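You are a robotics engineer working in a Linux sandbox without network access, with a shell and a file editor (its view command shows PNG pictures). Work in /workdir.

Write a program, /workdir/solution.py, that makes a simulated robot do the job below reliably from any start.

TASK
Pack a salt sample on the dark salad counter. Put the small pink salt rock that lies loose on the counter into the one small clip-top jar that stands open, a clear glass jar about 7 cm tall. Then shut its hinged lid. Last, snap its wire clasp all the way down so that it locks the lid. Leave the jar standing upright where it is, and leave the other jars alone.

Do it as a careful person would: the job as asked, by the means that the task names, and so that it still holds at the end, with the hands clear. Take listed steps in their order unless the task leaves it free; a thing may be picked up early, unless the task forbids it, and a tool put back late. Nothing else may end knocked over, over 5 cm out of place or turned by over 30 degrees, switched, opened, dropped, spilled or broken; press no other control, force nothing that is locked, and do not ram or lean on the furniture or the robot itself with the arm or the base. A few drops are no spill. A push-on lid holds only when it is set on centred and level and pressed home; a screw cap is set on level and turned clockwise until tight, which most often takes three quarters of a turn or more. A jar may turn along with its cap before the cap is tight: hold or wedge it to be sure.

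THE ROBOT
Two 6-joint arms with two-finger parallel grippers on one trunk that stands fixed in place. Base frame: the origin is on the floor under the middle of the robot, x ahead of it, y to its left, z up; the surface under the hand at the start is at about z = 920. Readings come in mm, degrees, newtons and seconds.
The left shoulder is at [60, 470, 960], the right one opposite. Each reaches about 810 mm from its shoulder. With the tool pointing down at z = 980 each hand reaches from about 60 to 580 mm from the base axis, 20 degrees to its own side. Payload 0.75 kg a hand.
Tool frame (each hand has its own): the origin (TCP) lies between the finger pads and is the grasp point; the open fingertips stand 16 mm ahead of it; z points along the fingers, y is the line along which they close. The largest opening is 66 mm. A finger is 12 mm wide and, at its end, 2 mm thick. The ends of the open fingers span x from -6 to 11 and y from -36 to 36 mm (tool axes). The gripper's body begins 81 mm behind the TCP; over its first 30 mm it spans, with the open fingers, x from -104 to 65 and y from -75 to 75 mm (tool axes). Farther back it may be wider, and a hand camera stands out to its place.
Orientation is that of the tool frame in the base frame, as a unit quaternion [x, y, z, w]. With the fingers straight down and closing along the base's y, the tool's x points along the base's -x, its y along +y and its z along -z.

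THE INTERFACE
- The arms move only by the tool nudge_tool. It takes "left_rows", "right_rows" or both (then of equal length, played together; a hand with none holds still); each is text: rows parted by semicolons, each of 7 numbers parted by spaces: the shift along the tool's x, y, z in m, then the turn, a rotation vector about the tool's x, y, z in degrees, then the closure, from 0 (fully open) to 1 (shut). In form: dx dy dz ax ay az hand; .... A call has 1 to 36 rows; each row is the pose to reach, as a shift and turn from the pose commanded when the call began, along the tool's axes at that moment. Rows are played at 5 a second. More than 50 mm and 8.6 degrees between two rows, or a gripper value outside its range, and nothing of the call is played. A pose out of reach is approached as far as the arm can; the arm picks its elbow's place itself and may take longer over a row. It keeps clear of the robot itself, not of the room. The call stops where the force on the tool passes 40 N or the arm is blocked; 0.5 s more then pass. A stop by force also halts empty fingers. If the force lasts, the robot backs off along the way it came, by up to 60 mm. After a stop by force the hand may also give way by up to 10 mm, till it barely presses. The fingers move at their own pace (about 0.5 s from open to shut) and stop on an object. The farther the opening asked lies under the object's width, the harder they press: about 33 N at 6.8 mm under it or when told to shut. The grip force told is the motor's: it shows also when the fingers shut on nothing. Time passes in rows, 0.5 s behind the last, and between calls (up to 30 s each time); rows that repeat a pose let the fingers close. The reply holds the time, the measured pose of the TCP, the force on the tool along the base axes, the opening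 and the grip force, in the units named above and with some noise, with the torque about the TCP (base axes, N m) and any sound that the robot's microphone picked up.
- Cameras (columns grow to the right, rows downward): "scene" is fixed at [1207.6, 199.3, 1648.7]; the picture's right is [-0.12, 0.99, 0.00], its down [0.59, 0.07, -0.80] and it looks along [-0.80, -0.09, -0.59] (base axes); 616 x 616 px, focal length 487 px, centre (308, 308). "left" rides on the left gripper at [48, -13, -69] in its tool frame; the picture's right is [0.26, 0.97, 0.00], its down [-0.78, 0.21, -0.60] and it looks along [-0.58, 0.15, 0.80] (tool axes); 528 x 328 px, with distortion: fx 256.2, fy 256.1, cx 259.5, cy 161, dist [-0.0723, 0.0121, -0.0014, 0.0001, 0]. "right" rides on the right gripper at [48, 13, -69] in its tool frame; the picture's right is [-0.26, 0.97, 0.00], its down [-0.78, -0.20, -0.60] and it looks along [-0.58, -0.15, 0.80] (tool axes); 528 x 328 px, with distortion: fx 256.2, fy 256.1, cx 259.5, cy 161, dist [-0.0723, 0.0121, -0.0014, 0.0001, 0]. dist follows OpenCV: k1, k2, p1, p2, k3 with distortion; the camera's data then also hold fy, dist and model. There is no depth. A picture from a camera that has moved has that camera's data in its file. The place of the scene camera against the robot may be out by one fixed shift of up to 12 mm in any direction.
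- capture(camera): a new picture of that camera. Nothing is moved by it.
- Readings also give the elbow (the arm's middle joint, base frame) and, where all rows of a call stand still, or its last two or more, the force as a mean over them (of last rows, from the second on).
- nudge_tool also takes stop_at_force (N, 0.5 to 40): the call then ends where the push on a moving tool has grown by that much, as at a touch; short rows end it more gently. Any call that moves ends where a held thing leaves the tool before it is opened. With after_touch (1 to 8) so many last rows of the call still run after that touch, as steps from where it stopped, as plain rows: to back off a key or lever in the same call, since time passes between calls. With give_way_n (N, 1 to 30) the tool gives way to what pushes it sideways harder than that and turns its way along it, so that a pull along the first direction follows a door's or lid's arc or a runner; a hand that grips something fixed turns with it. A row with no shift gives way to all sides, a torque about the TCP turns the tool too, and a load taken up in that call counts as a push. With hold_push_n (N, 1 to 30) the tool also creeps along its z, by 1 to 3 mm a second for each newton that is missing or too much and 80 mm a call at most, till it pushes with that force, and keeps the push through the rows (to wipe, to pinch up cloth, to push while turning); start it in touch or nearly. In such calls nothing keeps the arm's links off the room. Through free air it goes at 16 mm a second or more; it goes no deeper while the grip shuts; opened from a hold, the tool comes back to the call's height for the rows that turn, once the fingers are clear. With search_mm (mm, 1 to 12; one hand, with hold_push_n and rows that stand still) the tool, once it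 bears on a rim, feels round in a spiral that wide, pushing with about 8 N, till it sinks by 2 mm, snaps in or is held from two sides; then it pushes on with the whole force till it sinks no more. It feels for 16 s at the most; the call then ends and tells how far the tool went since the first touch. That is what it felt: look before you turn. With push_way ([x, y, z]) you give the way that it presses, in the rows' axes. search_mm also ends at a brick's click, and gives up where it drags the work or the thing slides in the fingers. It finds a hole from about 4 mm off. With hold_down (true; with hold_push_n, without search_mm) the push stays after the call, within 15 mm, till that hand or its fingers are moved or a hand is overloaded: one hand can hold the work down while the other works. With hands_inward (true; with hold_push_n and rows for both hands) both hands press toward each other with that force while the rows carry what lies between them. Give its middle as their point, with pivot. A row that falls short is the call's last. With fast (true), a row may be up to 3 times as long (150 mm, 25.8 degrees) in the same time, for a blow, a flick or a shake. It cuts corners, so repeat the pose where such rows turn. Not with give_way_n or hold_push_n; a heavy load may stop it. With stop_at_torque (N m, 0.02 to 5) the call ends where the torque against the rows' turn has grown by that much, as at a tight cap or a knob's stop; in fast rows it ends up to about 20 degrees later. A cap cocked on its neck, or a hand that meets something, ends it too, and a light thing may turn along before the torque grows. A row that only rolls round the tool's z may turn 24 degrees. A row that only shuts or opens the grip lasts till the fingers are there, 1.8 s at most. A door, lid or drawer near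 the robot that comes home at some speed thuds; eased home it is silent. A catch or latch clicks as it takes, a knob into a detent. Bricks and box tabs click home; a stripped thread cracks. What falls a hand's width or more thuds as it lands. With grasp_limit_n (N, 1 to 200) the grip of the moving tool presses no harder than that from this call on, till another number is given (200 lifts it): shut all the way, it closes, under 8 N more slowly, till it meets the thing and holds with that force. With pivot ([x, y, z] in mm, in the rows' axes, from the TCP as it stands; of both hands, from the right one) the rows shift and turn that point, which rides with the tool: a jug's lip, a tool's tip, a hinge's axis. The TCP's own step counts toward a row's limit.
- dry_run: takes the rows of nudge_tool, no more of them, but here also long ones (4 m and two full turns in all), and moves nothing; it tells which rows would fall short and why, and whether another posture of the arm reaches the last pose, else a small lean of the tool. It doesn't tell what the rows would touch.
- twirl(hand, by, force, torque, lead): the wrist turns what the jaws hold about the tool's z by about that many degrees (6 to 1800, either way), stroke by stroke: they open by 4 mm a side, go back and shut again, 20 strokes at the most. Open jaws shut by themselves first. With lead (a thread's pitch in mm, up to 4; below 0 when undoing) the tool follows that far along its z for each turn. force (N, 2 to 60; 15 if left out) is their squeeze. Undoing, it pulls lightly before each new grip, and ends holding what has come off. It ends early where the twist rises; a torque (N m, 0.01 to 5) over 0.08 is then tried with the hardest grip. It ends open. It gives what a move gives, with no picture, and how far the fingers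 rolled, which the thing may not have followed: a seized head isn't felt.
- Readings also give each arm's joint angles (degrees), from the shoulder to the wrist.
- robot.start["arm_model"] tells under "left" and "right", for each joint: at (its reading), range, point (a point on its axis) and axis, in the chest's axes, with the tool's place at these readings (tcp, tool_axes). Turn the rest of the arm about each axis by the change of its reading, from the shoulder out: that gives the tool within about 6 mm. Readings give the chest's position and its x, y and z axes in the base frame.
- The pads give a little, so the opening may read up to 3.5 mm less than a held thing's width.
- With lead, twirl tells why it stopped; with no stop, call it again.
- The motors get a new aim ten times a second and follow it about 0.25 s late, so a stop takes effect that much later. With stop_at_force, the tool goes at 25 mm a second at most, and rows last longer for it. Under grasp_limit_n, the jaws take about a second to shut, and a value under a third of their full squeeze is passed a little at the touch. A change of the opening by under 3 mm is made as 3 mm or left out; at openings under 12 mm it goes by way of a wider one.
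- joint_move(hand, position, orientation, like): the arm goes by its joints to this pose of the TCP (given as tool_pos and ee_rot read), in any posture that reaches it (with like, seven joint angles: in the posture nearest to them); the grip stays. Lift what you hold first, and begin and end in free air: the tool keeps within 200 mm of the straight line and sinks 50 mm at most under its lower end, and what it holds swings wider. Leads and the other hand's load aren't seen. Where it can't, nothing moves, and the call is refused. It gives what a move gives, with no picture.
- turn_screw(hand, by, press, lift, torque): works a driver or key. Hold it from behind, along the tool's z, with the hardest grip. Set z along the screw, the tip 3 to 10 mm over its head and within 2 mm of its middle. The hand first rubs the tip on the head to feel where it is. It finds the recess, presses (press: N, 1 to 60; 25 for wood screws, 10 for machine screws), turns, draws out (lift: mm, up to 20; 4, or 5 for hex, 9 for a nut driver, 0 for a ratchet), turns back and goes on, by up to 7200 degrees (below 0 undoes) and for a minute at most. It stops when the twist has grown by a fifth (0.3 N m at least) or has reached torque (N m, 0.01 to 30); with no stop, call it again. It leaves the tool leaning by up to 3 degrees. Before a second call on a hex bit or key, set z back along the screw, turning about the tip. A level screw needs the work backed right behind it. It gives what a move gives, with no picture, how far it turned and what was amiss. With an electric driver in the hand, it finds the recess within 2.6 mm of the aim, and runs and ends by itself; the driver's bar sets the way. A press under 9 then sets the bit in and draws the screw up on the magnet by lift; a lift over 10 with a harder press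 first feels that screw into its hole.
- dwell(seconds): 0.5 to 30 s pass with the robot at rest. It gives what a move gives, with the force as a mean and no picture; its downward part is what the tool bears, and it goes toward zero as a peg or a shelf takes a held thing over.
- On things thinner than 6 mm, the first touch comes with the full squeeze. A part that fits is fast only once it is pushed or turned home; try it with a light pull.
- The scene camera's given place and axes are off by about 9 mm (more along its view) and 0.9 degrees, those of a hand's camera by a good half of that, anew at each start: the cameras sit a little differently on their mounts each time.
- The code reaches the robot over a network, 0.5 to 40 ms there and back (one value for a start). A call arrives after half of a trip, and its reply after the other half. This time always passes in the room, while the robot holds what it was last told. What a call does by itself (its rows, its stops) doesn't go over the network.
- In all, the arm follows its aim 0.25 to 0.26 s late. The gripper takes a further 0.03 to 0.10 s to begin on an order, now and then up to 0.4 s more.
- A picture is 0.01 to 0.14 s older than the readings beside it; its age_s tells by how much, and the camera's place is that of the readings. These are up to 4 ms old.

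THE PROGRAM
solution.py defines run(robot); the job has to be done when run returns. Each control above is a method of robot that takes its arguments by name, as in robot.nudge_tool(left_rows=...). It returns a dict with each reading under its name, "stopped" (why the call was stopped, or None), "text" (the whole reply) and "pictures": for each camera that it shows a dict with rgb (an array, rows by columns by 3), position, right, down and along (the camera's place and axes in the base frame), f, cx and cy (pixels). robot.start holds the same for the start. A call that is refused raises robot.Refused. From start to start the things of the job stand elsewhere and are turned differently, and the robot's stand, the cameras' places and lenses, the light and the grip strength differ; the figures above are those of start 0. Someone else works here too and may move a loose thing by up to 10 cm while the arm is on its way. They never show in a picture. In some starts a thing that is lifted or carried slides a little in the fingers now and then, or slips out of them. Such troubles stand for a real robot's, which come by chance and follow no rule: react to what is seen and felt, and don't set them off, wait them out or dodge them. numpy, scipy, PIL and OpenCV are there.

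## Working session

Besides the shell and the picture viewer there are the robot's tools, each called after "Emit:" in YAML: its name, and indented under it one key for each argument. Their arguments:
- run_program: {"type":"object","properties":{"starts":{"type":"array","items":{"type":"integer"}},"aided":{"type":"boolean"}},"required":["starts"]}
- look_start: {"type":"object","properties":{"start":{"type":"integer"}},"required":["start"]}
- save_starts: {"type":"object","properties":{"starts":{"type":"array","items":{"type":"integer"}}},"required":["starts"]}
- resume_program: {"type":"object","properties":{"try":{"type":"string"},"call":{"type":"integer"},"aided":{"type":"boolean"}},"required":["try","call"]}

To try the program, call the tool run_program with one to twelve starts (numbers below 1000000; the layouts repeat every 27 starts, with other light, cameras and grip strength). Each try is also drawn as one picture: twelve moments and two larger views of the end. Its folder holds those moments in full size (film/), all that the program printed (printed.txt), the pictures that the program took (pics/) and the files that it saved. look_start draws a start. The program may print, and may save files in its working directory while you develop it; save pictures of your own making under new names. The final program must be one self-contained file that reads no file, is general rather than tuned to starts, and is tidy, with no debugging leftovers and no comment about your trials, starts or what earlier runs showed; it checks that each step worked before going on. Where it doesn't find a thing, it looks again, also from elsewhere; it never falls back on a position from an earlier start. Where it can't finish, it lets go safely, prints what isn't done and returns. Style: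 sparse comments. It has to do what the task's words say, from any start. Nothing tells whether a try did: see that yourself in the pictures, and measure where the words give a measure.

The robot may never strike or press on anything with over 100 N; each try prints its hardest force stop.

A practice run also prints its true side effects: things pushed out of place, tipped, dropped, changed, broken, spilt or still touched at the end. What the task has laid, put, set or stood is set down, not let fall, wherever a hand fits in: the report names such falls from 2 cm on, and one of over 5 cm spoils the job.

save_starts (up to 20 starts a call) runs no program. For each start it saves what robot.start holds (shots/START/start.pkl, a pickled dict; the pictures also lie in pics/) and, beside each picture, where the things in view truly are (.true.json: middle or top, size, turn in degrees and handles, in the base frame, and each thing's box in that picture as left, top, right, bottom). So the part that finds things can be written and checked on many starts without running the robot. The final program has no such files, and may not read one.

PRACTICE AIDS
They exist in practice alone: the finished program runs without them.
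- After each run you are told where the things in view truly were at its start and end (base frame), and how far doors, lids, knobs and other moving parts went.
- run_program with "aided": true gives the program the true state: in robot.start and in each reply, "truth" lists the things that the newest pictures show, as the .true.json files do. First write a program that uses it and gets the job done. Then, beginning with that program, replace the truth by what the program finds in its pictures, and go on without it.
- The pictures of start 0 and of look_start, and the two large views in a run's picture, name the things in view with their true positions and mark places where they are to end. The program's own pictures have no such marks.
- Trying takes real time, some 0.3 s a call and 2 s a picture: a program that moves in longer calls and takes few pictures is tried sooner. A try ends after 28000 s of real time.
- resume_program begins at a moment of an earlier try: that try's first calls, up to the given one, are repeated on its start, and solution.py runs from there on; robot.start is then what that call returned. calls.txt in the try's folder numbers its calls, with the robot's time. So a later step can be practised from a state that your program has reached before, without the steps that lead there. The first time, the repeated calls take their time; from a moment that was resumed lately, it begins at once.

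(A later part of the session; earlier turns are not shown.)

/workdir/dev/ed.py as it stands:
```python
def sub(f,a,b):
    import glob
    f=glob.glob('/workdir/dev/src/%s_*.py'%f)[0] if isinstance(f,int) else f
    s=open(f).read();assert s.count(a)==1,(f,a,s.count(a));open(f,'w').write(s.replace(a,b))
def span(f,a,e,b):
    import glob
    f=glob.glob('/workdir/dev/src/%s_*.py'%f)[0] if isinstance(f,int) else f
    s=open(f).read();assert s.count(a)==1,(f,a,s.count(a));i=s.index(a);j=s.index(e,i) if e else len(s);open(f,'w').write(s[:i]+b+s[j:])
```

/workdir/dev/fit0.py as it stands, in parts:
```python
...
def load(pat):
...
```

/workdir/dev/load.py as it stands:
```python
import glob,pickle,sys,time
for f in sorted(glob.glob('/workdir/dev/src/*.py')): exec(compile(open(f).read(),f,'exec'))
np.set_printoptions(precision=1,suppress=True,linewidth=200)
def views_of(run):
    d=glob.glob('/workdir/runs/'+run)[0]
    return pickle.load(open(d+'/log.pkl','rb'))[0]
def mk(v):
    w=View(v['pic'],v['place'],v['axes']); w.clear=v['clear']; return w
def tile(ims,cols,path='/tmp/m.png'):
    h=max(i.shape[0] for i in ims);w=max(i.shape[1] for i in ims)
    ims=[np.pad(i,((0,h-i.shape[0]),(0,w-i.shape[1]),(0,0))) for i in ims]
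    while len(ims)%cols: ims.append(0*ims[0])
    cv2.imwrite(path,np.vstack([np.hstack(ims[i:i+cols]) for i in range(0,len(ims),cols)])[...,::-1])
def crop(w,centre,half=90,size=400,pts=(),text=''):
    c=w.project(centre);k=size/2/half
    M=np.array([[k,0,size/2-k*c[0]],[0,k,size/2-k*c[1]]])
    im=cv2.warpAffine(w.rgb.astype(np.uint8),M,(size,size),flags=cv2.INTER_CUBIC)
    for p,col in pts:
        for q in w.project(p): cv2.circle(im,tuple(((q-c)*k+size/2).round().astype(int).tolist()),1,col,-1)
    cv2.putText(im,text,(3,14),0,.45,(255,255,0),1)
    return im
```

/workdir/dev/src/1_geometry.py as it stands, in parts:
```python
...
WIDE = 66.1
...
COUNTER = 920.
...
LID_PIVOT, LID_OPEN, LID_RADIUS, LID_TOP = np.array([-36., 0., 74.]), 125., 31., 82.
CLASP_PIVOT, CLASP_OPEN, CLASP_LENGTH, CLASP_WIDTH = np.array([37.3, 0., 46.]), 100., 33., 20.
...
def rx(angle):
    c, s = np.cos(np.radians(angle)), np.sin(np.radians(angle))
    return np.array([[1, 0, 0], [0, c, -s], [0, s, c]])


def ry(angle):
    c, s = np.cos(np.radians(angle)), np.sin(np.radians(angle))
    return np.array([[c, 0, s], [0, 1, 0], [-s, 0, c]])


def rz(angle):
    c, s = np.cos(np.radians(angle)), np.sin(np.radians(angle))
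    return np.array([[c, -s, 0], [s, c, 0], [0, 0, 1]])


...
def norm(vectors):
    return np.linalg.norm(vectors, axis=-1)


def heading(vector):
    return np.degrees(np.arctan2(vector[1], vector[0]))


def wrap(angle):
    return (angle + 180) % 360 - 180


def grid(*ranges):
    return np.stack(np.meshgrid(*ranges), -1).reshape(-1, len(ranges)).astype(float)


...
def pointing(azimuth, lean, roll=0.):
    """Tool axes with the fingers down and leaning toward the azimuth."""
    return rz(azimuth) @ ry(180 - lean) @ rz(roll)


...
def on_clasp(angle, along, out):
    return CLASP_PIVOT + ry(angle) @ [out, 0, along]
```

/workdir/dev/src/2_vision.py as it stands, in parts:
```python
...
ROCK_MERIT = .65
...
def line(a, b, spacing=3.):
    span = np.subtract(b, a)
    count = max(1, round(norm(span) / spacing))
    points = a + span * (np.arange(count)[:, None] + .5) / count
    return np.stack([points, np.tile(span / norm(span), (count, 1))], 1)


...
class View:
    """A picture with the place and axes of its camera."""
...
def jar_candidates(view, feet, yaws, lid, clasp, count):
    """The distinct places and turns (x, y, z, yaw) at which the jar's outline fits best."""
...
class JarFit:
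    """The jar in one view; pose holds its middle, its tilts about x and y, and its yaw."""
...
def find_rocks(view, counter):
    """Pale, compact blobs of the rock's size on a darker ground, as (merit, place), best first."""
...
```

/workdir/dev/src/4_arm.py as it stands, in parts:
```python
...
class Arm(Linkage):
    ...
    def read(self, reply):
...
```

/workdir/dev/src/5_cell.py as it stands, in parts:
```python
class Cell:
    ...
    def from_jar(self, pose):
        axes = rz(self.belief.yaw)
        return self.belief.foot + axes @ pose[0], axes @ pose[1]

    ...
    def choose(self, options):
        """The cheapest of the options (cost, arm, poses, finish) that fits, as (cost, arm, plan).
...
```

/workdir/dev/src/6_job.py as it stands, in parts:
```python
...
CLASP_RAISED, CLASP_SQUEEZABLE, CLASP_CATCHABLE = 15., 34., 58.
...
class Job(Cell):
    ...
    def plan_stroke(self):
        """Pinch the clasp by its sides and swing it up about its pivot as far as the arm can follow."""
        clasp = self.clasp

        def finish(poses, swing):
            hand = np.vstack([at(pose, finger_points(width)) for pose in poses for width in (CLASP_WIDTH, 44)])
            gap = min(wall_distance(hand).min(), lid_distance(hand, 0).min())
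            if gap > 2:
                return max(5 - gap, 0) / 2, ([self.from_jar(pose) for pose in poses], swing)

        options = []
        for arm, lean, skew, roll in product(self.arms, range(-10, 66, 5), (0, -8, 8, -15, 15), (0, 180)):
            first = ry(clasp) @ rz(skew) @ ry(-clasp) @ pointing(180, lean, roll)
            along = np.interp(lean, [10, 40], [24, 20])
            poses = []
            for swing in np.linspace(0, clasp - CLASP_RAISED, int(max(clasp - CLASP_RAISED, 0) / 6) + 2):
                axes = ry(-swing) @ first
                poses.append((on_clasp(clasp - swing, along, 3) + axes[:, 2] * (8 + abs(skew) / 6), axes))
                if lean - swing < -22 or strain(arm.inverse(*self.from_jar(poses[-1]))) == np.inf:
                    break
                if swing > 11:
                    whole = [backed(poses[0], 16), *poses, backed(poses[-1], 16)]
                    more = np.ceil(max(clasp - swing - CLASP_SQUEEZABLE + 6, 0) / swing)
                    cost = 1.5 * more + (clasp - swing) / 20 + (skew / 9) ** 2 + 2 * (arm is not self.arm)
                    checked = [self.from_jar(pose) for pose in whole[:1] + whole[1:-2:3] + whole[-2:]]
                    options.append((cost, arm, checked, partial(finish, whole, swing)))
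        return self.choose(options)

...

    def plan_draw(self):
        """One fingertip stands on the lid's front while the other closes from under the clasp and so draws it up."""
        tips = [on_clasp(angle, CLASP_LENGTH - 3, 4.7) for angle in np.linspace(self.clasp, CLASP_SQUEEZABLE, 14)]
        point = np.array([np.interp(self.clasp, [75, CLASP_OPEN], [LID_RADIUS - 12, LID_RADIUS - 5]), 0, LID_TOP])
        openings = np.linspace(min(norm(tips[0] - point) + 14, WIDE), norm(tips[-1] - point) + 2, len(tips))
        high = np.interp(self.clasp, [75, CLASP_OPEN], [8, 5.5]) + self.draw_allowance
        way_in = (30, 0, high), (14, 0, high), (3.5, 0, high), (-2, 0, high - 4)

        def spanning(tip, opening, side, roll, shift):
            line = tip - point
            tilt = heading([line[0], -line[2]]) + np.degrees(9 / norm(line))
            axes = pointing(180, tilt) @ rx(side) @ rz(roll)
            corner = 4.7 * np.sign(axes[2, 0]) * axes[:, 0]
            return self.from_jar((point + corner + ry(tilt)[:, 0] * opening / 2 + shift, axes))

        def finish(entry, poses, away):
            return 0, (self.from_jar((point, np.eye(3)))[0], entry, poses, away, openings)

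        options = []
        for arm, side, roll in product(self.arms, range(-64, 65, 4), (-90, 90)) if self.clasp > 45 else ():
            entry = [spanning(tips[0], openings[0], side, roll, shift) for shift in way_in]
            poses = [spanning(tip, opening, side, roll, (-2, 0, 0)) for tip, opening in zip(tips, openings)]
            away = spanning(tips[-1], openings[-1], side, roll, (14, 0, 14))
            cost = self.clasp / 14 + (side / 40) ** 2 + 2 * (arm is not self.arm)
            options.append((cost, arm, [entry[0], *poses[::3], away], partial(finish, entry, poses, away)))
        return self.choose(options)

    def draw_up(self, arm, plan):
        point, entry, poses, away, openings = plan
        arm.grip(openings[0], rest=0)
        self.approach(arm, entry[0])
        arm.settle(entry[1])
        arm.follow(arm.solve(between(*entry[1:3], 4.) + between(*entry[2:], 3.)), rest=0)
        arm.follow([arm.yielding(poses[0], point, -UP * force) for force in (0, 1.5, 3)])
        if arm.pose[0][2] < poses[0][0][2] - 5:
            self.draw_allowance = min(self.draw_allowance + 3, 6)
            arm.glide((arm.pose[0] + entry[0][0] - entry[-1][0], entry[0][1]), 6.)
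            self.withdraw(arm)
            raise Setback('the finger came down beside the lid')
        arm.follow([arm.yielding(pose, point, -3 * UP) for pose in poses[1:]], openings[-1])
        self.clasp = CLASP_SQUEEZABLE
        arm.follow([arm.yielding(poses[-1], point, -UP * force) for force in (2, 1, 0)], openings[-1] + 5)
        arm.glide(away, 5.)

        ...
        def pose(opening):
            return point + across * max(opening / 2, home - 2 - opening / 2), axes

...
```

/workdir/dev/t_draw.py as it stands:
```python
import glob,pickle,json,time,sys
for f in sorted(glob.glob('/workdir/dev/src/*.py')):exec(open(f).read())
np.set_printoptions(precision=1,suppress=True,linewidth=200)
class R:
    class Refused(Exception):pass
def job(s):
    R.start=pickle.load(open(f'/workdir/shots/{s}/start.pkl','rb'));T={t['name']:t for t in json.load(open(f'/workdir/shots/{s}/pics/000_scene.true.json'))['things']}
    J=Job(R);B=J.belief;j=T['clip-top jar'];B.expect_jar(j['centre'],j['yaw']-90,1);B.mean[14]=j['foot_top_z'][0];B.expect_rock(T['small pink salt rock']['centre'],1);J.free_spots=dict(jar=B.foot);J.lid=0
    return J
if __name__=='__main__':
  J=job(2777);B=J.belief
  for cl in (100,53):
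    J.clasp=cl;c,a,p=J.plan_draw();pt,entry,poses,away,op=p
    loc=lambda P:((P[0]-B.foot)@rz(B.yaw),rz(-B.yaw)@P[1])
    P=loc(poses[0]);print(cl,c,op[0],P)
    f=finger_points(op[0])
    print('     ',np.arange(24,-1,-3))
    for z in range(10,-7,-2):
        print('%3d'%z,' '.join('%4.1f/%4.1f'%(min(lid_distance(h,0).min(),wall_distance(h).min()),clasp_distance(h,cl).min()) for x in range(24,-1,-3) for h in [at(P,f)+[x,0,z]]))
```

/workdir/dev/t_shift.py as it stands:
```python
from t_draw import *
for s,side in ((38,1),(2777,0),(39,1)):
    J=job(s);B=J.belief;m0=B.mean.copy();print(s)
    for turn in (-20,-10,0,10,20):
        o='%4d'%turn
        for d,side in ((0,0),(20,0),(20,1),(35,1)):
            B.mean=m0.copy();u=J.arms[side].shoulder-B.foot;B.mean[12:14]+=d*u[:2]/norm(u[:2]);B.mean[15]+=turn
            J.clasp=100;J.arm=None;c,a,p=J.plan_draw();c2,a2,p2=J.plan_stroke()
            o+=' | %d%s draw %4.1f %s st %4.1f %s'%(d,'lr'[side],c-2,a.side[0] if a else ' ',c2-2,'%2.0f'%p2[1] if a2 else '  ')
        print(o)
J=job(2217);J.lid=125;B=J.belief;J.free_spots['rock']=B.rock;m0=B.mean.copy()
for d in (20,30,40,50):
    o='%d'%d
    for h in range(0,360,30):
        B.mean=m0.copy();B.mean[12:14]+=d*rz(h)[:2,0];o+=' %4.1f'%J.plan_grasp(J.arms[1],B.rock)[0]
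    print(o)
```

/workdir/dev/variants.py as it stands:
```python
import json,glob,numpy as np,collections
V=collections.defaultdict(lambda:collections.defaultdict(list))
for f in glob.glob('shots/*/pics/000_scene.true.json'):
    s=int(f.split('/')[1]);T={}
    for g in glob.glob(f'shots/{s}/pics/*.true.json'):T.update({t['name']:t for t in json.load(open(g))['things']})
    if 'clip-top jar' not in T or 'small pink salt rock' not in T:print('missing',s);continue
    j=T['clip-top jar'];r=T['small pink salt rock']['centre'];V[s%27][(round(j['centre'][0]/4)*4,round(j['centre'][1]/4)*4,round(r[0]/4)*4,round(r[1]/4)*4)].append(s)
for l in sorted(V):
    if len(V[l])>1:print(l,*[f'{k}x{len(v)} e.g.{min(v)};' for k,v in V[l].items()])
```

```bash
cd /workdir && PYTHONPATH=dev python - <<'E'
from ed import *
span(6,"    def plan_draw(self):","    def draw_up(self",'''    def plan_draw(self):
        """One fingertip stands on the lid's front while the other closes from under the clasp and so draws it up."""
        stand = np.array([np.interp(self.clasp, [75, CLASP_OPEN], [17, 24]), 0, LID_TOP])
        lines = [on_clasp(angle, CLASP_LENGTH - 5, 4.7) - stand for angle in np.linspace(self.clasp, CLASP_SQUEEZABLE, 14)]
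        openings = np.linspace(min(norm(lines[0]) + 14, WIDE), norm(lines[-1]) + 1, len(lines))
        high = np.interp(self.clasp, [75, CLASP_OPEN], [8, 5.5]) + self.draw_allowance
        middle = np.array([48., 0, 0])

        def spanning(line, opening, hand, shift=(0, 0, 0)):
            tilt = heading([line[0], -line[2]]) + np.degrees(9 / norm(line))
            axes = pointing(180, tilt) @ hand
            corner = 4.7 * np.sign(axes[2, 0]) * axes[:, 0]
            return stand + corner + ry(tilt)[:, 0] * opening / 2 + shift, axes

        def finish(point, *poses):
            return 0, (point[0], poses[:4], poses[4:-1], poses[-1], openings)

        options = []
        for side, roll in product(range(-64, 65, 4), (-90, 90)) if self.clasp > 45 else ():
            hand = rx(side) @ rz(roll)
            way_in = (32, 0, high), (16, 0, high), (5.5, 0, high), (0, 0, high - 4)
            local = [(stand, hand), *[spanning(lines[0], openings[0], hand, shift) for shift in way_in],
                     *[spanning(line, opening, hand) for line, opening in zip(lines, openings)],
                     spanning(lines[-1], openings[-1], hand, (16, 0, 14))]
            for arm, askew in product(self.arms, (0, -7, 7, -14, 14, -21, 21)):
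                poses = [self.from_jar((middle + rz(askew) @ (tip - middle), rz(askew) @ axes)) for tip, axes in local]
                cost = self.clasp / 14 + (side / 40) ** 2 + (askew / 10) ** 2 + 2 * (arm is not self.arm)
                options.append((cost, arm, [poses[1], *poses[5::3], poses[-1]], partial(finish, *poses)))
        return self.choose(options)

''')
E
grep -n "def draw_up" -A18 dev/src/6_job.py; python dev/t_shift.py | head -18; python dev/t_plan.py 38 22 26 12 39 23 2777
```

```text
342:    def draw_up(self, arm, plan):
343-        point, entry, poses, away, openings = plan
344-        arm.grip(openings[0], rest=0)
345-        self.approach(arm, entry[0])
346-        arm.settle(entry[1])
347-        arm.follow(arm.solve(between(*entry[1:3], 4.) + between(*entry[2:], 3.)), rest=0)
348-        arm.follow([arm.yielding(poses[0], point, -UP * force) for force in (0, 1.5, 3)])
349-        if arm.pose[0][2] < poses[0][0][2] - 5:
350-            self.draw_allowance = min(self.draw_allowance + 3, 6)
351-            arm.glide((arm.pose[0] + entry[0][0] - entry[-1][0], entry[0][1]), 6.)
352-            self.withdraw(arm)
353-            raise Setback('the finger came down beside the lid')
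354-        arm.follow([arm.yielding(pose, point, -3 * UP) for pose in poses[1:]], openings[-1])
355-        self.clasp = CLASP_SQUEEZABLE
356-        arm.follow([arm.yielding(poses[-1], point, -UP * force) for force in (2, 1, 0)], openings[-1] + 5)
357-        arm.glide(away, 5.)
358-
359-    def plan_squeeze(self):
360-        """One fingertip stands on the lid while the other closes on the raised clasp."""
38
 -20 | 0l draw 12.5 r st 11.5 28 | 20l draw 11.7 r st 11.1 28 | 20r draw 12.4 r st 10.0 28 | 35r draw 12.3 r st  8.3 28
 -10 | 0l draw 13.0 r st 14.5 17 | 20l draw 12.2 r st 14.6 17 | 20r draw 13.0 r st 11.5 28 | 35r draw 12.8 r st 10.0 28
   0 | 0l draw 13.5 r st 16.2 17 | 20l draw 12.7 r st 16.4 17 | 20r draw 13.5 r st 13.9 17 | 35r draw 13.4 r st 12.0 23
  10 | 0l draw 15.5 r st  inf    | 20l draw 14.3 r st  inf    | 20r draw 14.9 r st 15.2 17 | 35r draw 14.0 r st 13.3 17
  20 | 0l draw 14.3 l st  inf    | 20l draw 13.9 l st  inf    | 20r draw 13.2 l st 17.4 17 | 35r draw 12.5 l st 15.0 17
2777
 -20 | 0l draw 15.0 l st  inf    | 20l draw 14.3 l st  inf    | 20r draw 14.2 l st 16.9 11 | 35r draw 13.7 l st 13.7 17
 -10 | 0l draw 13.4 l st  inf    | 20l draw 13.6 l st  inf    | 20r draw 12.7 l st 17.2 11 | 35r draw 12.1 l st 15.1 11
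   0 | 0l draw 12.8 l st  inf    | 20l draw 13.1 l st  inf    | 20r draw 12.2 l st 17.3 11 | 35r draw 11.7 l st 15.1 11
  10 | 0l draw 12.4 l st  inf    | 20l draw 12.7 l st  inf    | 20r draw 11.8 l st 17.2 11 | 35r draw 11.4 l st 14.5 17
  20 | 0l draw 12.1 l st  inf    | 20l draw 12.1 l st  inf    | 20r draw 11.5 l st 16.2 17 | 35r draw 11.1 l st 13.5 17
39
 -20 | 0l draw 11.8 r st  9.1 40 | 20l draw 11.0 r st  8.2 40 | 20r draw 11.5 r st  7.3 40 | 35r draw 11.5 r st  7.0 40
 -10 | 0l draw 12.2 r st 11.4 28 | 20l draw 11.4 r st 10.0 40 | 20r draw 12.2 r st  9.5 40 | 35r draw 11.9 r st  8.6 40
   0 | 0l draw 12.7 r st 15.8 17 | 20l draw 11.8 r st 14.7 17 | 20r draw 12.6 r st 11.5 28 | 35r draw 12.6 r st 10.2 28
  10 | 0l draw 13.2 r st  inf    | 20l draw 12.3 r st 17.2 17 | 20r draw 13.2 r st 14.6 17 | 35r draw 13.1 r st 12.2 23
  20 | 0l draw 14.1 r st  inf    | 20l draw 12.8 r st  inf    | 20r draw 13.7 r st 16.3 17 | 35r draw 13.7 r st 14.5 17
38 l grasp 1.5 l16 rel 10.2 l28 z65 | lid r 3.0 l20 | DRAW r l72 b60 | sq r x12 l45 (3 1 1s)
22 l grasp 1.4 l16 rel RELAY | lid r 5.7 l35 | r30>60 | DRAW r l40 b55 | sq r x2 l22 (1 1 2s)
26 l grasp 0.2 l0 rel 0.3 l0 z57 | lid l 0.4 l10 | l33>77 | l54>60 | l54>43 | l44>26 | sq r x9 l51 (1 1 2s)
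12 l grasp 4.9 l48 rel RELAY | lid r 2.8 l20 | r38>72 | r38>49 | r50>38 | sq r x12 l27 (0 1 2s)
39 l grasp 5.3 l52 rel RELAY | lid r 3.7 l28 | DRAW r l67 b57 | sq r x2 l29 (1 1 1s)
23 r grasp 3.2 l36 rel 2.1 l8 z59 | lid r 0.8 l20 | DRAW l l63 b55 | sq l x9 l37 (1 1 1s)
2777 r grasp 3.8 l48 rel 2.2 l8 z59 | lid r 0.8 l20 | DRAW l l69 b49 | sq l x12 l52 (1 1 0s)
```

```bash
cd /workdir && cat dev/t_pop.py | cut -c1-250; (timeout 560 python dev/t_pop.py > /tmp/pop.txt 2>&1; wc -l /tmp/pop.txt; grep -i "NO_\|NO \|Fail\|Trace" /tmp/pop.txt | cut -c1-200)
```

```text
import glob,pickle,json,time,sys,os
os.environ['OMP_NUM_THREADS']=os.environ['OPENBLAS_NUM_THREADS']='1'
for f in sorted(glob.glob('/workdir/dev/src/*.py')):exec(open(f).read())
class R:
    class Refused(Exception):pass
def case(s,dx,dy):
    global o
    R.start=pickle.load(open(f'/workdir/shots/{s}/start.pkl','rb'));T={t['name']:t for t in json.load(open(f'/workdir/shots/{s}/pics/000_scene.true.json'))['things']}
    j=T['clip-top jar'];jc=np.add(j['centre'],[dx,dy,0]);rc=np.add(T['small pink salt rock']['centre'],[dx,dy,0])
    d=lambda p:np.hypot(p[0]-60,470-abs(p[1]))
    if d(jc)>645 or d(rc)>745 or not 340<jc[0]<590 or not 380<rc[0]<710 or abs(jc[1])>480 or abs(rc[1])>520:return
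    J=Job(R);B=J.belief;B.expect_jar(jc,j['yaw']-90,1);B.mean[14]=j['foot_top_z'][0];B.expect_rock(rc,1);J.free_spots=dict(jar=B.foot,rock=B.rock)
    o='%d %d %d jar %d %d rock %d %d: '%(s,dx,dy,d(jc),wrap(B.yaw-heading(jc-J.nearest_arm(jc).shoulder)),d(rc),norm(rc-jc))
    try:
        a=J.arm=J.choose_rock_arm();g=J.plan_grasp(a,B.rock);r=J.plan_release(a,26)
        o+='%s g%.0f rel %s'%(a.side[0],g[0],'%.0f'%r[0] if r[1] else 'relay' if J.plan_release(J.arms[a is J.arms[0]],26)[1] else 'NO_RELEASE')
    except Failure:o+='NO_GRASP'
    del J.free_spots['rock'];c,a,p=J.plan_lid();o+=' | lid %s%.0f'%(a.side[0],c) if a else ' | NO_LID';J.arm=a;J.lid=0;J.first_yaw=B.yaw
    try:
        while 1:
            m,a,p=J.choose_clasp_move();J.arm=a
            if m==J.stroke:J.clasp-=p[1];o+=' | %s%.0f>%.0f'%(a.side[0],min(q[2] for q in a.solve(p[0])),J.clasp)
            elif m==J.draw_up:J.clasp=30;o+=' | DRAW %s l%.0f b%.0f'%(a.side[0],lean_of(p[2][0][1]),min(q[2] for q in a.solve(p[2])))
            else:o+=' | sq %s x%.0f l%.0f'%(a.side[0],p[0][0],lean_of(p[2]));break
    except Setback as f:o+=' NO_CLASP'
    print(o,flush=True);return True
if __name__=='__main__':
    if len(sys.argv)==3:
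        C=list(product(range(27),(-100,-50,0,50,100),(-300,-200,-150,-100,-100,-50,-50,0,50,50,100,100,150,200,300)));C=list(dict.fromkeys(C[i] for i in np.random.default_rng(0).permutation(len(C))))[int(sys.argv[1])::2];n=0
        for c in C:
            n+=bool(case(*c))
            if n>=int(sys.argv[2]):break
    else:
        for l in sys.stdin:case(*map(int,l.split()[:3]))
0 /tmp/pop.txt
```

```bash
cd /workdir && (timeout 560 python dev/t_pop.py 0 90 > /tmp/pop0.txt 2>&1 & timeout 560 python dev/t_pop.py 1 90 > /tmp/pop1.txt 2>&1; wait); cat /tmp/pop[01].txt | wc -l; grep -hi "NO_\|Trace" /tmp/pop[01].txt | cut -c1-150
```

```text
180
3 50 200 jar 561 112 rock 688 128: NO_GRASP | lid r5 | r47>60 | r35>26 | sq r x2 l18
26 100 50 jar 523 -9 rock 503 251: l g0 rel 1 | lid l0 | l39>89 | l37>77 | l35>66 | l34>55 | l34>43 | l35>32 | l37>21 NO_CLASP
14 100 300 jar 546 -18 rock 572 266: l g1 rel 2 | lid l1 NO_CLASP
2 100 -100 jar 580 179 rock 714 143: NO_GRASP | lid r10 | r46>60 | r41>26 | sq r x2 l16
11 100 150 jar 611 37 rock 590 169: l g1 rel 7 | lid l2 NO_CLASP
```

```bash
cd /workdir && df -h . | tail -1; du -sh shots runs; python -c "
L=[l for l in range(27) if l not in (2,3,11,12,14,20,23)]
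for k in range(4,12):print([27*k+l for l in L])"
```

```text
/dev/vda        252G  4.4G   77G   6% /
589M	shots
2.2G	runs
[108, 109, 112, 113, 114, 115, 116, 117, 118, 121, 123, 124, 125, 126, 127, 129, 130, 132, 133, 134]
[135, 136, 139, 140, 141, 142, 143, 144, 145, 148, 150, 151, 152, 153, 154, 156, 157, 159, 160, 161]
[162, 163, 166, 167, 168, 169, 170, 171, 172, 175, 177, 178, 179, 180, 181, 183, 184, 186, 187, 188]
[189, 190, 193, 194, 195, 196, 197, 198, 199, 202, 204, 205, 206, 207, 208, 210, 211, 213, 214, 215]
[216, 217, 220, 221, 222, 223, 224, 225, 226, 229, 231, 232, 233, 234, 235, 237, 238, 240, 241, 242]
[243, 244, 247, 248, 249, 250, 251, 252, 253, 256, 258, 259, 260, 261, 262, 264, 265, 267, 268, 269]
[270, 271, 274, 275, 276, 277, 278, 279, 280, 283, 285, 286, 287, 288, 289, 291, 292, 294, 295, 296]
[297, 298, 301, 302, 303, 304, 305, 306, 307, 310, 312, 313, 314, 315, 316, 318, 319, 321, 322, 323]
```

Emit:
save_starts:
  starts: [108,109,112,113,114,115,116,117,118,121,123,124,125,126,127,129,130,132,133,134]

```text
shots/108: start.pkl, pics/000_scene.true.json, pics/000_right.true.json, pics/000_left.true.json
shots/109: start.pkl, pics/000_scene.true.json, pics/000_right.true.json, pics/000_left.true.json
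shots/112: start.pkl, pics/000_scene.true.json, pics/000_right.true.json, pics/000_left.true.json
shots/113: start.pkl, pics/000_scene.true.json, pics/000_right.true.json, pics/000_left.true.json
shots/114: start.pkl, pics/000_scene.true.json, pics/000_right.true.json, pics/000_left.true.json
shots/115: start.pkl, pics/000_scene.true.json, pics/000_right.true.json, pics/000_left.true.json
shots/116: start.pkl, pics/000_scene.true.json, pics/000_right.true.json, pics/000_left.true.json
shots/117: start.pkl, pics/000_scene.true.json, pics/000_right.true.json, pics/000_left.true.json
shots/118: start.pkl, pics/000_scene.true.json, pics/000_right.true.json, pics/000_left.true.json
shots/121: start.pkl, pics/000_scene.true.json, pics/000_right.true.json, pics/000_left.true.json
shots/123: start.pkl, pics/000_scene.true.json, pics/000_right.true.json, pics/000_left.true.json
shots/124: start.pkl, pics/000_scene.true.json, pics/000_right.true.json, pics/000_left.true.json
shots/125: start.pkl, pics/000_scene.true.json, pics/000_right.true.json, pics/000_left.true.json
shots/126: start.pkl, pics/000_scene.true.json, pics/000_right.true.json, pics/000_left.true.json
shots/127: start.pkl, pics/000_scene.true.json, pics/000_right.true.json, pics/000_left.true.json
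shots/129: start.pkl, pics/000_scene.true.json, pics/000_right.true.json, pics/000_left.true.json
shots/130: start.pkl, pics/000_scene.true.json, pics/000_right.true.json, pics/000_left.true.json
shots/132: start.pkl, pics/000_scene.true.json, pics/000_right.true.json, pics/000_left.true.json
shots/133: start.pkl, pics/000_scene.true.json, pics/000_right.true.json, pics/000_left.true.json
shots/134: start.pkl, pics/000_scene.true.json, pics/000_right.true.json, pics/000_left.true.json
```

Emit:
save_starts:
  starts: [135,136,139,140,141,142,143,144,145,148,150,151,152,153,154,156,157,159,160,161]

```text
shots/135: start.pkl, pics/000_scene.true.json, pics/000_right.true.json, pics/000_left.true.json
shots/136: start.pkl, pics/000_scene.true.json, pics/000_right.true.json, pics/000_left.true.json
shots/139: start.pkl, pics/000_scene.true.json, pics/000_right.true.json, pics/000_left.true.json
shots/140: start.pkl, pics/000_scene.true.json, pics/000_right.true.json, pics/000_left.true.json
shots/141: start.pkl, pics/000_scene.true.json, pics/000_right.true.json, pics/000_left.true.json
shots/142: start.pkl, pics/000_scene.true.json, pics/000_right.true.json, pics/000_left.true.json
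shots/143: start.pkl, pics/000_scene.true.json, pics/000_right.true.json, pics/000_left.true.json
shots/144: start.pkl, pics/000_scene.true.json, pics/000_right.true.json, pics/000_left.true.json
shots/145: start.pkl, pics/000_scene.true.json, pics/000_right.true.json, pics/000_left.true.json
shots/148: start.pkl, pics/000_scene.true.json, pics/000_right.true.json, pics/000_left.true.json
shots/150: start.pkl, pics/000_scene.true.json, pics/000_right.true.json, pics/000_left.true.json
shots/151: start.pkl, pics/000_scene.true.json, pics/000_right.true.json, pics/000_left.true.json
shots/152: start.pkl, pics/000_scene.true.json, pics/000_right.true.json, pics/000_left.true.json
shots/153: start.pkl, pics/000_scene.true.json, pics/000_right.true.json, pics/000_left.true.json
shots/154: start.pkl, pics/000_scene.true.json, pics/000_right.true.json, pics/000_left.true.json
shots/156: start.pkl, pics/000_scene.true.json, pics/000_right.true.json, pics/000_left.true.json
shots/157: start.pkl, pics/000_scene.true.json, pics/000_right.true.json, pics/000_left.true.json
shots/159: start.pkl, pics/000_scene.true.json, pics/000_right.true.json, pics/000_left.true.json
shots/160: start.pkl, pics/000_scene.true.json, pics/000_right.true.json, pics/000_left.true.json
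shots/161: start.pkl, pics/000_scene.true.json, pics/000_right.true.json, pics/000_left.true.json
```

Emit:
save_starts:
  starts: [162,163,166,167,168,169,170,171,172,175,177,178,179,180,181,183,184,186,187,188]

```text
shots/162: start.pkl, pics/000_scene.true.json, pics/000_right.true.json, pics/000_left.true.json
shots/163: start.pkl, pics/000_scene.true.json, pics/000_right.true.json, pics/000_left.true.json
shots/166: start.pkl, pics/000_scene.true.json, pics/000_right.true.json, pics/000_left.true.json
shots/167: start.pkl, pics/000_scene.true.json, pics/000_right.true.json, pics/000_left.true.json
shots/168: start.pkl, pics/000_scene.true.json, pics/000_right.true.json, pics/000_left.true.json
shots/169: start.pkl, pics/000_scene.true.json, pics/000_right.true.json, pics/000_left.true.json
shots/170: start.pkl, pics/000_scene.true.json, pics/000_right.true.json, pics/000_left.true.json
shots/171: start.pkl, pics/000_scene.true.json, pics/000_right.true.json, pics/000_left.true.json
shots/172: start.pkl, pics/000_scene.true.json, pics/000_right.true.json, pics/000_left.true.json
shots/175: start.pkl, pics/000_scene.true.json, pics/000_right.true.json, pics/000_left.true.json
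shots/177: start.pkl, pics/000_scene.true.json, pics/000_right.true.json, pics/000_left.true.json
shots/178: start.pkl, pics/000_scene.true.json, pics/000_right.true.json, pics/000_left.true.json
shots/179: start.pkl, pics/000_scene.true.json, pics/000_right.true.json, pics/000_left.true.json
shots/180: start.pkl, pics/000_scene.true.json, pics/000_right.true.json, pics/000_left.true.json
shots/181: start.pkl, pics/000_scene.true.json, pics/000_right.true.json, pics/000_left.true.json
shots/183: start.pkl, pics/000_scene.true.json, pics/000_right.true.json, pics/000_left.true.json
shots/184: start.pkl, pics/000_scene.true.json, pics/000_right.true.json, pics/000_left.true.json
shots/186: start.pkl, pics/000_scene.true.json, pics/000_right.true.json, pics/000_left.true.json
shots/187: start.pkl, pics/000_scene.true.json, pics/000_right.true.json, pics/000_left.true.json
shots/188: start.pkl, pics/000_scene.true.json, pics/000_right.true.json, pics/000_left.true.json
```

Emit:
save_starts:
  starts: [189,190,193,194,195,196,197,198,199,202,204,205,206,207,208,210,211,213,214,215]

```text
shots/189: start.pkl, pics/000_scene.true.json, pics/000_right.true.json, pics/000_left.true.json
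shots/190: start.pkl, pics/000_scene.true.json, pics/000_right.true.json, pics/000_left.true.json
shots/193: start.pkl, pics/000_scene.true.json, pics/000_right.true.json, pics/000_left.true.json
shots/194: start.pkl, pics/000_scene.true.json, pics/000_right.true.json, pics/000_left.true.json
shots/195: start.pkl, pics/000_scene.true.json, pics/000_right.true.json, pics/000_left.true.json
shots/196: start.pkl, pics/000_scene.true.json, pics/000_right.true.json, pics/000_left.true.json
shots/197: start.pkl, pics/000_scene.true.json, pics/000_right.true.json, pics/000_left.true.json
shots/198: start.pkl, pics/000_scene.true.json, pics/000_right.true.json, pics/000_left.true.json
shots/199: start.pkl, pics/000_scene.true.json, pics/000_right.true.json, pics/000_left.true.json
shots/202: start.pkl, pics/000_scene.true.json, pics/000_right.true.json, pics/000_left.true.json
shots/204: start.pkl, pics/000_scene.true.json, pics/000_right.true.json, pics/000_left.true.json
shots/205: start.pkl, pics/000_scene.true.json, pics/000_right.true.json, pics/000_left.true.json
shots/206: start.pkl, pics/000_scene.true.json, pics/000_right.true.json, pics/000_left.true.json
shots/207: start.pkl, pics/000_scene.true.json, pics/000_right.true.json, pics/000_left.true.json
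shots/208: start.pkl, pics/000_scene.true.json, pics/000_right.true.json, pics/000_left.true.json
shots/210: start.pkl, pics/000_scene.true.json, pics/000_right.true.json, pics/000_left.true.json
shots/211: start.pkl, pics/000_scene.true.json, pics/000_right.true.json, pics/000_left.true.json
shots/213: start.pkl, pics/000_scene.true.json, pics/000_right.true.json, pics/000_left.true.json
shots/214: start.pkl, pics/000_scene.true.json, pics/000_right.true.json, pics/000_left.true.json
shots/215: start.pkl, pics/000_scene.true.json, pics/000_right.true.json, pics/000_left.true.json
```

Emit:
save_starts:
  starts: [216,217,220,221,222,223,224,225,226,229,231,232,233,234,235,237,238,240,241,242]

```text
shots/216: start.pkl, pics/000_scene.true.json, pics/000_right.true.json, pics/000_left.true.json
shots/217: start.pkl, pics/000_scene.true.json, pics/000_right.true.json, pics/000_left.true.json
shots/220: start.pkl, pics/000_scene.true.json, pics/000_right.true.json, pics/000_left.true.json
shots/221: start.pkl, pics/000_scene.true.json, pics/000_right.true.json, pics/000_left.true.json
shots/222: start.pkl, pics/000_scene.true.json, pics/000_right.true.json, pics/000_left.true.json
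shots/223: start.pkl, pics/000_scene.true.json, pics/000_right.true.json, pics/000_left.true.json
shots/224: start.pkl, pics/000_scene.true.json, pics/000_right.true.json, pics/000_left.true.json
shots/225: start.pkl, pics/000_scene.true.json, pics/000_right.true.json, pics/000_left.true.json
shots/226: start.pkl, pics/000_scene.true.json, pics/000_right.true.json, pics/000_left.true.json
shots/229: start.pkl, pics/000_scene.true.json, pics/000_right.true.json, pics/000_left.true.json
shots/231: start.pkl, pics/000_scene.true.json, pics/000_right.true.json, pics/000_left.true.json
shots/232: start.pkl, pics/000_scene.true.json, pics/000_right.true.json, pics/000_left.true.json
shots/233: start.pkl, pics/000_scene.true.json, pics/000_right.true.json, pics/000_left.true.json
shots/234: start.pkl, pics/000_scene.true.json, pics/000_right.true.json, pics/000_left.true.json
shots/235: start.pkl, pics/000_scene.true.json, pics/000_right.true.json, pics/000_left.true.json
shots/237: start.pkl, pics/000_scene.true.json, pics/000_right.true.json, pics/000_left.true.json
shots/238: start.pkl, pics/000_scene.true.json, pics/000_right.true.json, pics/000_left.true.json
shots/240: start.pkl, pics/000_scene.true.json, pics/000_right.true.json, pics/000_left.true.json
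shots/241: start.pkl, pics/000_scene.true.json, pics/000_right.true.json, pics/000_left.true.json
shots/242: start.pkl, pics/000_scene.true.json, pics/000_right.true.json, pics/000_left.true.json
```

Emit:
save_starts:
  starts: [243,244,247,248,249,250,251,252,253,256,258,259,260,261,262,264,265,267,268,269]

```text
shots/243: start.pkl, pics/000_scene.true.json, pics/000_right.true.json, pics/000_left.true.json
shots/244: start.pkl, pics/000_scene.true.json, pics/000_right.true.json, pics/000_left.true.json
shots/247: start.pkl, pics/000_scene.true.json, pics/000_right.true.json, pics/000_left.true.json
shots/248: start.pkl, pics/000_scene.true.json, pics/000_right.true.json, pics/000_left.true.json
shots/249: start.pkl, pics/000_scene.true.json, pics/000_right.true.json, pics/000_left.true.json
shots/250: start.pkl, pics/000_scene.true.json, pics/000_right.true.json, pics/000_left.true.json
shots/251: start.pkl, pics/000_scene.true.json, pics/000_right.true.json, pics/000_left.true.json
shots/252: start.pkl, pics/000_scene.true.json, pics/000_right.true.json, pics/000_left.true.json
shots/253: start.pkl, pics/000_scene.true.json, pics/000_right.true.json, pics/000_left.true.json
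shots/256: start.pkl, pics/000_scene.true.json, pics/000_right.true.json, pics/000_left.true.json
shots/258: start.pkl, pics/000_scene.true.json, pics/000_right.true.json, pics/000_left.true.json
shots/259: start.pkl, pics/000_scene.true.json, pics/000_right.true.json, pics/000_left.true.json
shots/260: start.pkl, pics/000_scene.true.json, pics/000_right.true.json, pics/000_left.true.json
shots/261: start.pkl, pics/000_scene.true.json, pics/000_right.true.json, pics/000_left.true.json
shots/262: start.pkl, pics/000_scene.true.json, pics/000_right.true.json, pics/000_left.true.json
shots/264: start.pkl, pics/000_scene.true.json, pics/000_right.true.json, pics/000_left.true.json
shots/265: start.pkl, pics/000_scene.true.json, pics/000_right.true.json, pics/000_left.true.json
shots/267: start.pkl, pics/000_scene.true.json, pics/000_right.true.json, pics/000_left.true.json
shots/268: start.pkl, pics/000_scene.true.json, pics/000_right.true.json, pics/000_left.true.json
shots/269: start.pkl, pics/000_scene.true.json, pics/000_right.true.json, pics/000_left.true.json
```

```bash
cd /workdir
python dev/variants.py | cut -c1-220; cat dev/t_scene.py | cut -c1-260
```

```text
0 (512, 288, 496, 96)x2 e.g.108; (512, 488, 496, 296)x7 e.g.0; (560, 240, 544, 48)x1 e.g.189;
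2 (536, -68, 632, 36)x6 e.g.2756; (480, -112, 576, -8)x7 e.g.2;
3 (512, -416, 628, -368)x13 e.g.3; (548, -120, 664, -68)x2 e.g.2217;
4 (456, -112, 440, 276)x9 e.g.4; (500, -56, 480, 332)x1 e.g.220;
7 (404, -12, 360, 252)x8 e.g.7; (452, -16, 412, 248)x2 e.g.142;
8 (468, 72, 448, 252)x7 e.g.35; (516, 16, 492, 200)x2 e.g.8; (456, -128, 432, 52)x1 e.g.100043;
9 (464, -44, 544, 140)x7 e.g.9; (464, -44, 544, 144)x3 e.g.117;
10 (428, -80, 488, 116)x9 e.g.10; (472, -132, 532, 64)x1 e.g.145;
11 (404, -100, 484, 48)x12 e.g.11; (460, -56, 540, 92)x2 e.g.38;
12 (576, -168, 704, 104)x12 e.g.39; (528, -224, 656, 48)x2 e.g.12;
13 (556, 72, 676, 296)x8 e.g.13; (568, 168, 688, 392)x2 e.g.175;
14 (448, -72, 532, 180)x9 e.g.14; (352, -20, 432, 232)x5 e.g.41;
15 (420, -32, 520, 184)x4 e.g.150; (368, -32, 472, 188)x6 e.g.15;
20 (464, -64, 572, -44)x11 e.g.20; (512, -16, 624, 8)x4 e.g.47;
21 (480, 16, 564, 192)x2 e.g.264; (524, 72, 608, 248)x8 e.g.21;
22 (508, -84, 580, 212)x9 e.g.22; (520, 16, 588, 312)x1 e.g.100003;
23 (428, -60, 480, 76)x8 e.g.23; (468, 96, 520, 228)x2 e.g.100004; (480, -104, 532, 32)x4 e.g.2777;
exec(open('/workdir/dev/load.py').read());import json
for s in map(int,sys.argv[1:]):
    r=pickle.load(open(f'/workdir/shots/{s}/start.pkl','rb'));T={t['name']:t for t in json.load(open(f'/workdir/shots/{s}/pics/000_scene.true.json'))['things']}
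    v=View(r['pictures']['scene']);t=time.time();j=T['clip-top jar']
    C=jar_candidates(v,grid(np.arange(200,850,3),np.arange(-800,800,3),[COUNTER]),np.arange(0,360,8),LID_OPEN,CLASP_OPEN,8)
    F=sorted([JarFit(v,c,LID_OPEN,CLASP_OPEN,[20,20,5,1,1,20,1],(3,2)) for c in C],key=lambda f:-f.merit);f=F[0]
    fr=lambda f:v.is_bare(v.halo(f.pose[:3] - 15 * UP, 62)).mean()
    o=[g for g in F if norm(g.pose[:2]-f.pose[:2])>60]
    R=find_rocks(v,COUNTER);d=[norm(k[1][:2]-T['small pink salt rock']['centre'][:2]) for k in R]
    print(s,(f.pose[:2]-j['centre'][:2]).round(),'%.0f %.2f b%.2f'%(wrap(f.pose[5]-j['yaw']+90),f.score,fr(f)),*['/%.2f b%.2f'%(g.score,fr(g)) for g in o[:1]],'rock',*['%.0f m%.2f b%.2f'%(e,k[0],v.is_bare(v.halo(k[1],30)).mean()) for e,k in zip(d,R[:2])],flush
```

```bash
cd /workdir && python dev/t_plan.py 108 189 220 142 145 175 150 | cut -c1-200; cat > dev/t_scene.py <<'E'
import os;os.environ['OMP_NUM_THREADS']=os.environ['OPENBLAS_NUM_THREADS']='1'
exec(open('/workdir/dev/load.py').read());import json
for s in map(int,sys.argv[1:]):
    r=pickle.load(open(f'/workdir/shots/{s}/start.pkl','rb'));T={t['name']:t for t in json.load(open(f'/workdir/shots/{s}/pics/000_scene.true.json'))['things']}
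    v=View(r['pictures']['scene']);j=T.get('clip-top jar');k=T.get('small pink salt rock')
    if not j or not k:print(s,'BAD hidden',bool(j),bool(k));continue
    C=jar_candidates(v,grid(np.arange(200,850,3),np.arange(-800,800,3),[COUNTER]),np.arange(0,360,8),LID_OPEN,CLASP_OPEN,8)
    F=sorted(filter(JarFit.is_sure,[JarFit(v,c,LID_OPEN,CLASP_OPEN,[20,20,5,1,1,20,1],(3,2)) for c in C]),key=lambda f:-f.merit)
    e=norm(F[0].pose[:2]-j['centre'][:2]) if F else 999;y=abs(wrap(F[0].pose[5]-j['yaw']+90)) if F else 0
    R=sorted([(m-max(norm(p-np.array(j['centre']))-350,0)/500,norm(p[:2]-k['centre'][:2])) for m,p in find_rocks(v,COUNTER)],reverse=True)
    print(s,'BAD' if e>70 or y>20 or not R or R[0][1]>70 or R[0][0]<ROCK_MERIT else 'ok','jar %.0f %.0f %.2f'%(e,y,F[0].score if F else 0),*['rock %.2f %.0f'%x for x in R[:2]],flush=True)
E
ls shots | sort -n | timeout 540 xargs -P2 -n 20 python dev/t_scene.py > /tmp/sc.txt 2>&1; wc -l /tmp/sc.txt; grep -v " ok " /tmp/sc.txt | cut -c1-120 | head -20
```

```text
108 l grasp 1.3 l16 rel 0.2 l0 z57 | lid l 0.4 l10 | l31>77 | l47>60 | l46>43 | l46>26 | sq l x2 l35 (1 1 2s)
189 l grasp 2.3 l30 rel 2.3 l8 z59 | lid l 0.7 l20 NO_CLASP (0 1 0s)
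220 l grasp 0.2 l0 rel RELAY | lid l 7.1 l56 | r42>60 | r48>26 | sq r x2 l18 (3 1 1s)
142 l grasp 0.3 l0 rel 5.1 l28 z63 | lid r 3.4 l28 | DRAW l l58 b48 | sq l x2 l29 (2 1 1s)
145 r grasp 3.5 l44 rel 1.2 l8 z59 | lid r 0.7 l20 | r35>83 | r32>66 | r42>55 | r41>43 | r39>32 | sq r x12 l45 (0 1 3s)
175 l grasp 1.9 l24 rel 3.4 l22 z61 | lid l 10.6 l56 | l37>60 | l44>26 | sq l x2 l16 (1 1 2s)
150 l grasp 0.9 l8 rel 7.1 l22 z64 | lid l 2.0 l35 | r48>60 | r41>26 | sq r x2 l18 (2 1 2s)
307 /tmp/sc.txt
115 BAD jar 36 0 0.66 rock 0.55 39 rock 0.19 677
195 BAD jar 27 1 0.70
178 BAD jar 12 0 0.64 rock -0.23 568 rock -0.43 498
205 BAD jar 14 1 0.66 rock 0.44 13 rock 0.22 495
100024 BAD jar 15 0 0.64 rock -0.37 570 rock -0.46 497
100053 BAD jar 12 0 0.60 rock 0.55 13 rock -0.28 821
```

```bash
cd /workdir && grep -n "^def find_rocks" -A32 dev/src/2_vision.py; grep -n "ROCK_MERIT" dev/src/2_vision.py | head -2; python - <<'E'
import json,numpy as np
from PIL import Image
ims=[]
for s in (115,195,178,205,100024,100053):
    T={t['name']:t for t in json.load(open(f'shots/{s}/pics/000_scene.true.json'))['things']};k=T['small pink salt rock']
    b=[v for kk,v in k.items() if 'box' in kk][0];c=((b[0]+b[2])//2,(b[1]+b[3])//2)
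    ims.append(np.array(Image.open(f'shots/{s}/pics/000_scene.png').convert('RGB').crop((c[0]-60,c[1]-60,c[0]+60,c[1]+60)).resize((200,200))))
Image.fromarray(np.hstack(ims)).save('/tmp/m.png')
E
```

```text
304:def find_rocks(view, counter):
305-    """Pale, compact blobs of the rock's size on a darker ground, as (merit, place), best first."""
306-    height = counter + ROCK_RADIUS
307-    green = cv2.GaussianBlur(np.log(view.rgb[..., 1] + 25), (0, 0), .8)
308-    found = []
309-    for level in np.arange(4., 5.55, .08):
310-        count, labels, boxes, centres = cv2.connectedComponentsWithStats((green > level).astype(np.uint8))
311-        for label in np.flatnonzero((boxes[:, 4] > 40) & (boxes[:, 4] < 8000)):
312-            place = view.on_plane(centres[label], height)
313-            local = (place - view.place) @ view.axes
314-            radius = ROCK_RADIUS * view.focal[0] / local[2] * np.sqrt(norm(local) / local[2])
315-            left, top, width, tall, area = boxes[label]
316-            size = np.sqrt(area / np.pi) / radius
317-            if not .65 < size < 1.25 or not (150 < place[0] < 950 and abs(place[1]) < 950):
318-                continue
319-            pad = int(radius * .7) + 4
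320-            window = np.s_[max(top - pad, 0):top + tall + pad, max(left - pad, 0):left + width + pad]
321-            blob = (labels[window] == label).astype(np.uint8)
322-            outside = cv2.distanceTransform(1 - blob, cv2.DIST_L2, 5)
323-            if not view.clear[window][outside < 2].all():
324-                continue
325-            roundness = cv2.distanceTransform(blob, cv2.DIST_L2, 5).max() / np.sqrt(area / np.pi)
326-            ground = green[window][(outside > 2.5) & (outside < pad)]
327-            contrast = np.median(green[window][blob > 0]) - np.percentile(ground, 90)
328-            if roundness > .7 and contrast > .2 and level > np.percentile(ground, 90) + .25 * contrast:
329-                merit = min(contrast, .8) + min(roundness, .85) - 2 * abs(size - .95) - ground.std()
330-                found.append((merit - 2 * max(.65 - view.bare_share(place, 30), 0), place))
331-    rocks = []
332-    for rock in found:
333-        if all(norm(rock[1] - other[1]) > 20 for other in rocks):
334-            rocks.append(rock)
335-    return sorted(rocks, key=lambda rock: -rock[0])
336-
5:ROCK_MERIT = .65
```

View /tmp/m.png

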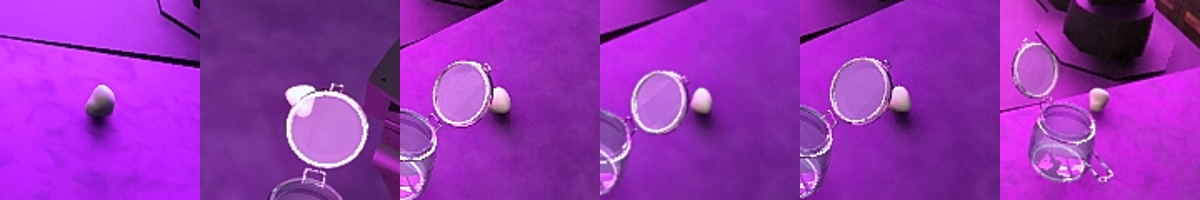

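```bash
cd /workdir && cat dev/src/*.py > dev/bak/v044.py && PYTHONPATH=dev python - <<'E'
from ed import *
sub(6,"range(-10, 66, 5), (0, -8, 8, -15, 15)","range(-35, 66, 5), (0, -8, 8, -15, 15)")
sub(6,"along = np.interp(lean, [10, 40], [24, 20])","along = np.interp(lean, [-10, 10, 40], [26, 24, 20])")
sub(6,"if lean - swing < -22 or strain","if lean - swing < -55 or strain")
E
python dev/t_plan.py 108 189 220 142 145 175 38 22 26 12 39 23 2777 0 3 41| cut -d'|' -f1,3- | cut -c1-200
```

```text
108 l grasp 1.3 l16 rel 0.2 l0 z57 | l37>72 | l45>49 | l45>26 | sq l x2 l35 (1 1 3s)
189 l grasp 2.3 l30 rel 2.3 l8 z59 | l30>89 | l26>72 | l39>60 | l39>49 | l39>38 | l40>26 NO_CLASP (1 1 4s)
220 l grasp 0.2 l0 rel RELAY | r42>60 | r48>26 | sq r x2 l18 (3 1 2s)
142 l grasp 0.3 l0 rel 5.1 l28 z63 | DRAW l l58 b48 | sq l x2 l29 (3 1 1s)
145 r grasp 3.5 l44 rel 1.2 l8 z59 | r36>77 | r40>60 | r39>43 | r39>26 | sq r x2 l35 (0 1 4s)
175 l grasp 1.9 l24 rel 3.4 l22 z61 | l37>60 | l44>26 | sq l x2 l16 (1 1 2s)
38 l grasp 1.5 l16 rel 10.2 l28 z65 | DRAW r l72 b60 | sq r x12 l45 (3 1 1s)
22 l grasp 1.4 l16 rel RELAY | r30>60 | DRAW r l40 b55 | sq r x2 l22 (2 1 2s)
26 l grasp 0.2 l0 rel 0.3 l0 z57 | l46>72 | l53>49 | l43>26 | sq r x9 l51 (1 1 3s)
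12 l grasp 4.9 l48 rel RELAY | r43>72 | r44>49 | r40>38 | sq r x12 l27 (0 1 4s)
39 l grasp 5.3 l52 rel RELAY | DRAW r l67 b57 | sq r x2 l29 (1 1 1s)
23 r grasp 3.2 l36 rel 2.1 l8 z59 | DRAW l l63 b55 | sq l x9 l37 (1 1 1s)
2777 r grasp 3.8 l48 rel 2.2 l8 z59 | DRAW l l69 b49 | sq l x12 l52 (1 1 1s)
0 l grasp 0.2 l0 rel 0.2 l0 z57 | l47>72 | l43>43 | l43>21 | sq l x-2 l15 (1 1 2s)
3 r grasp 1.4 l16 rel 0.2 l0 z57 | r79>60 | r80>26 | sq r x2 l16 (1 1 4s)
41 l grasp 0.3 l0 rel 3.1 l16 z60 | r47>60 | r41>26 | sq r x2 l16 (1 1 4s)
```

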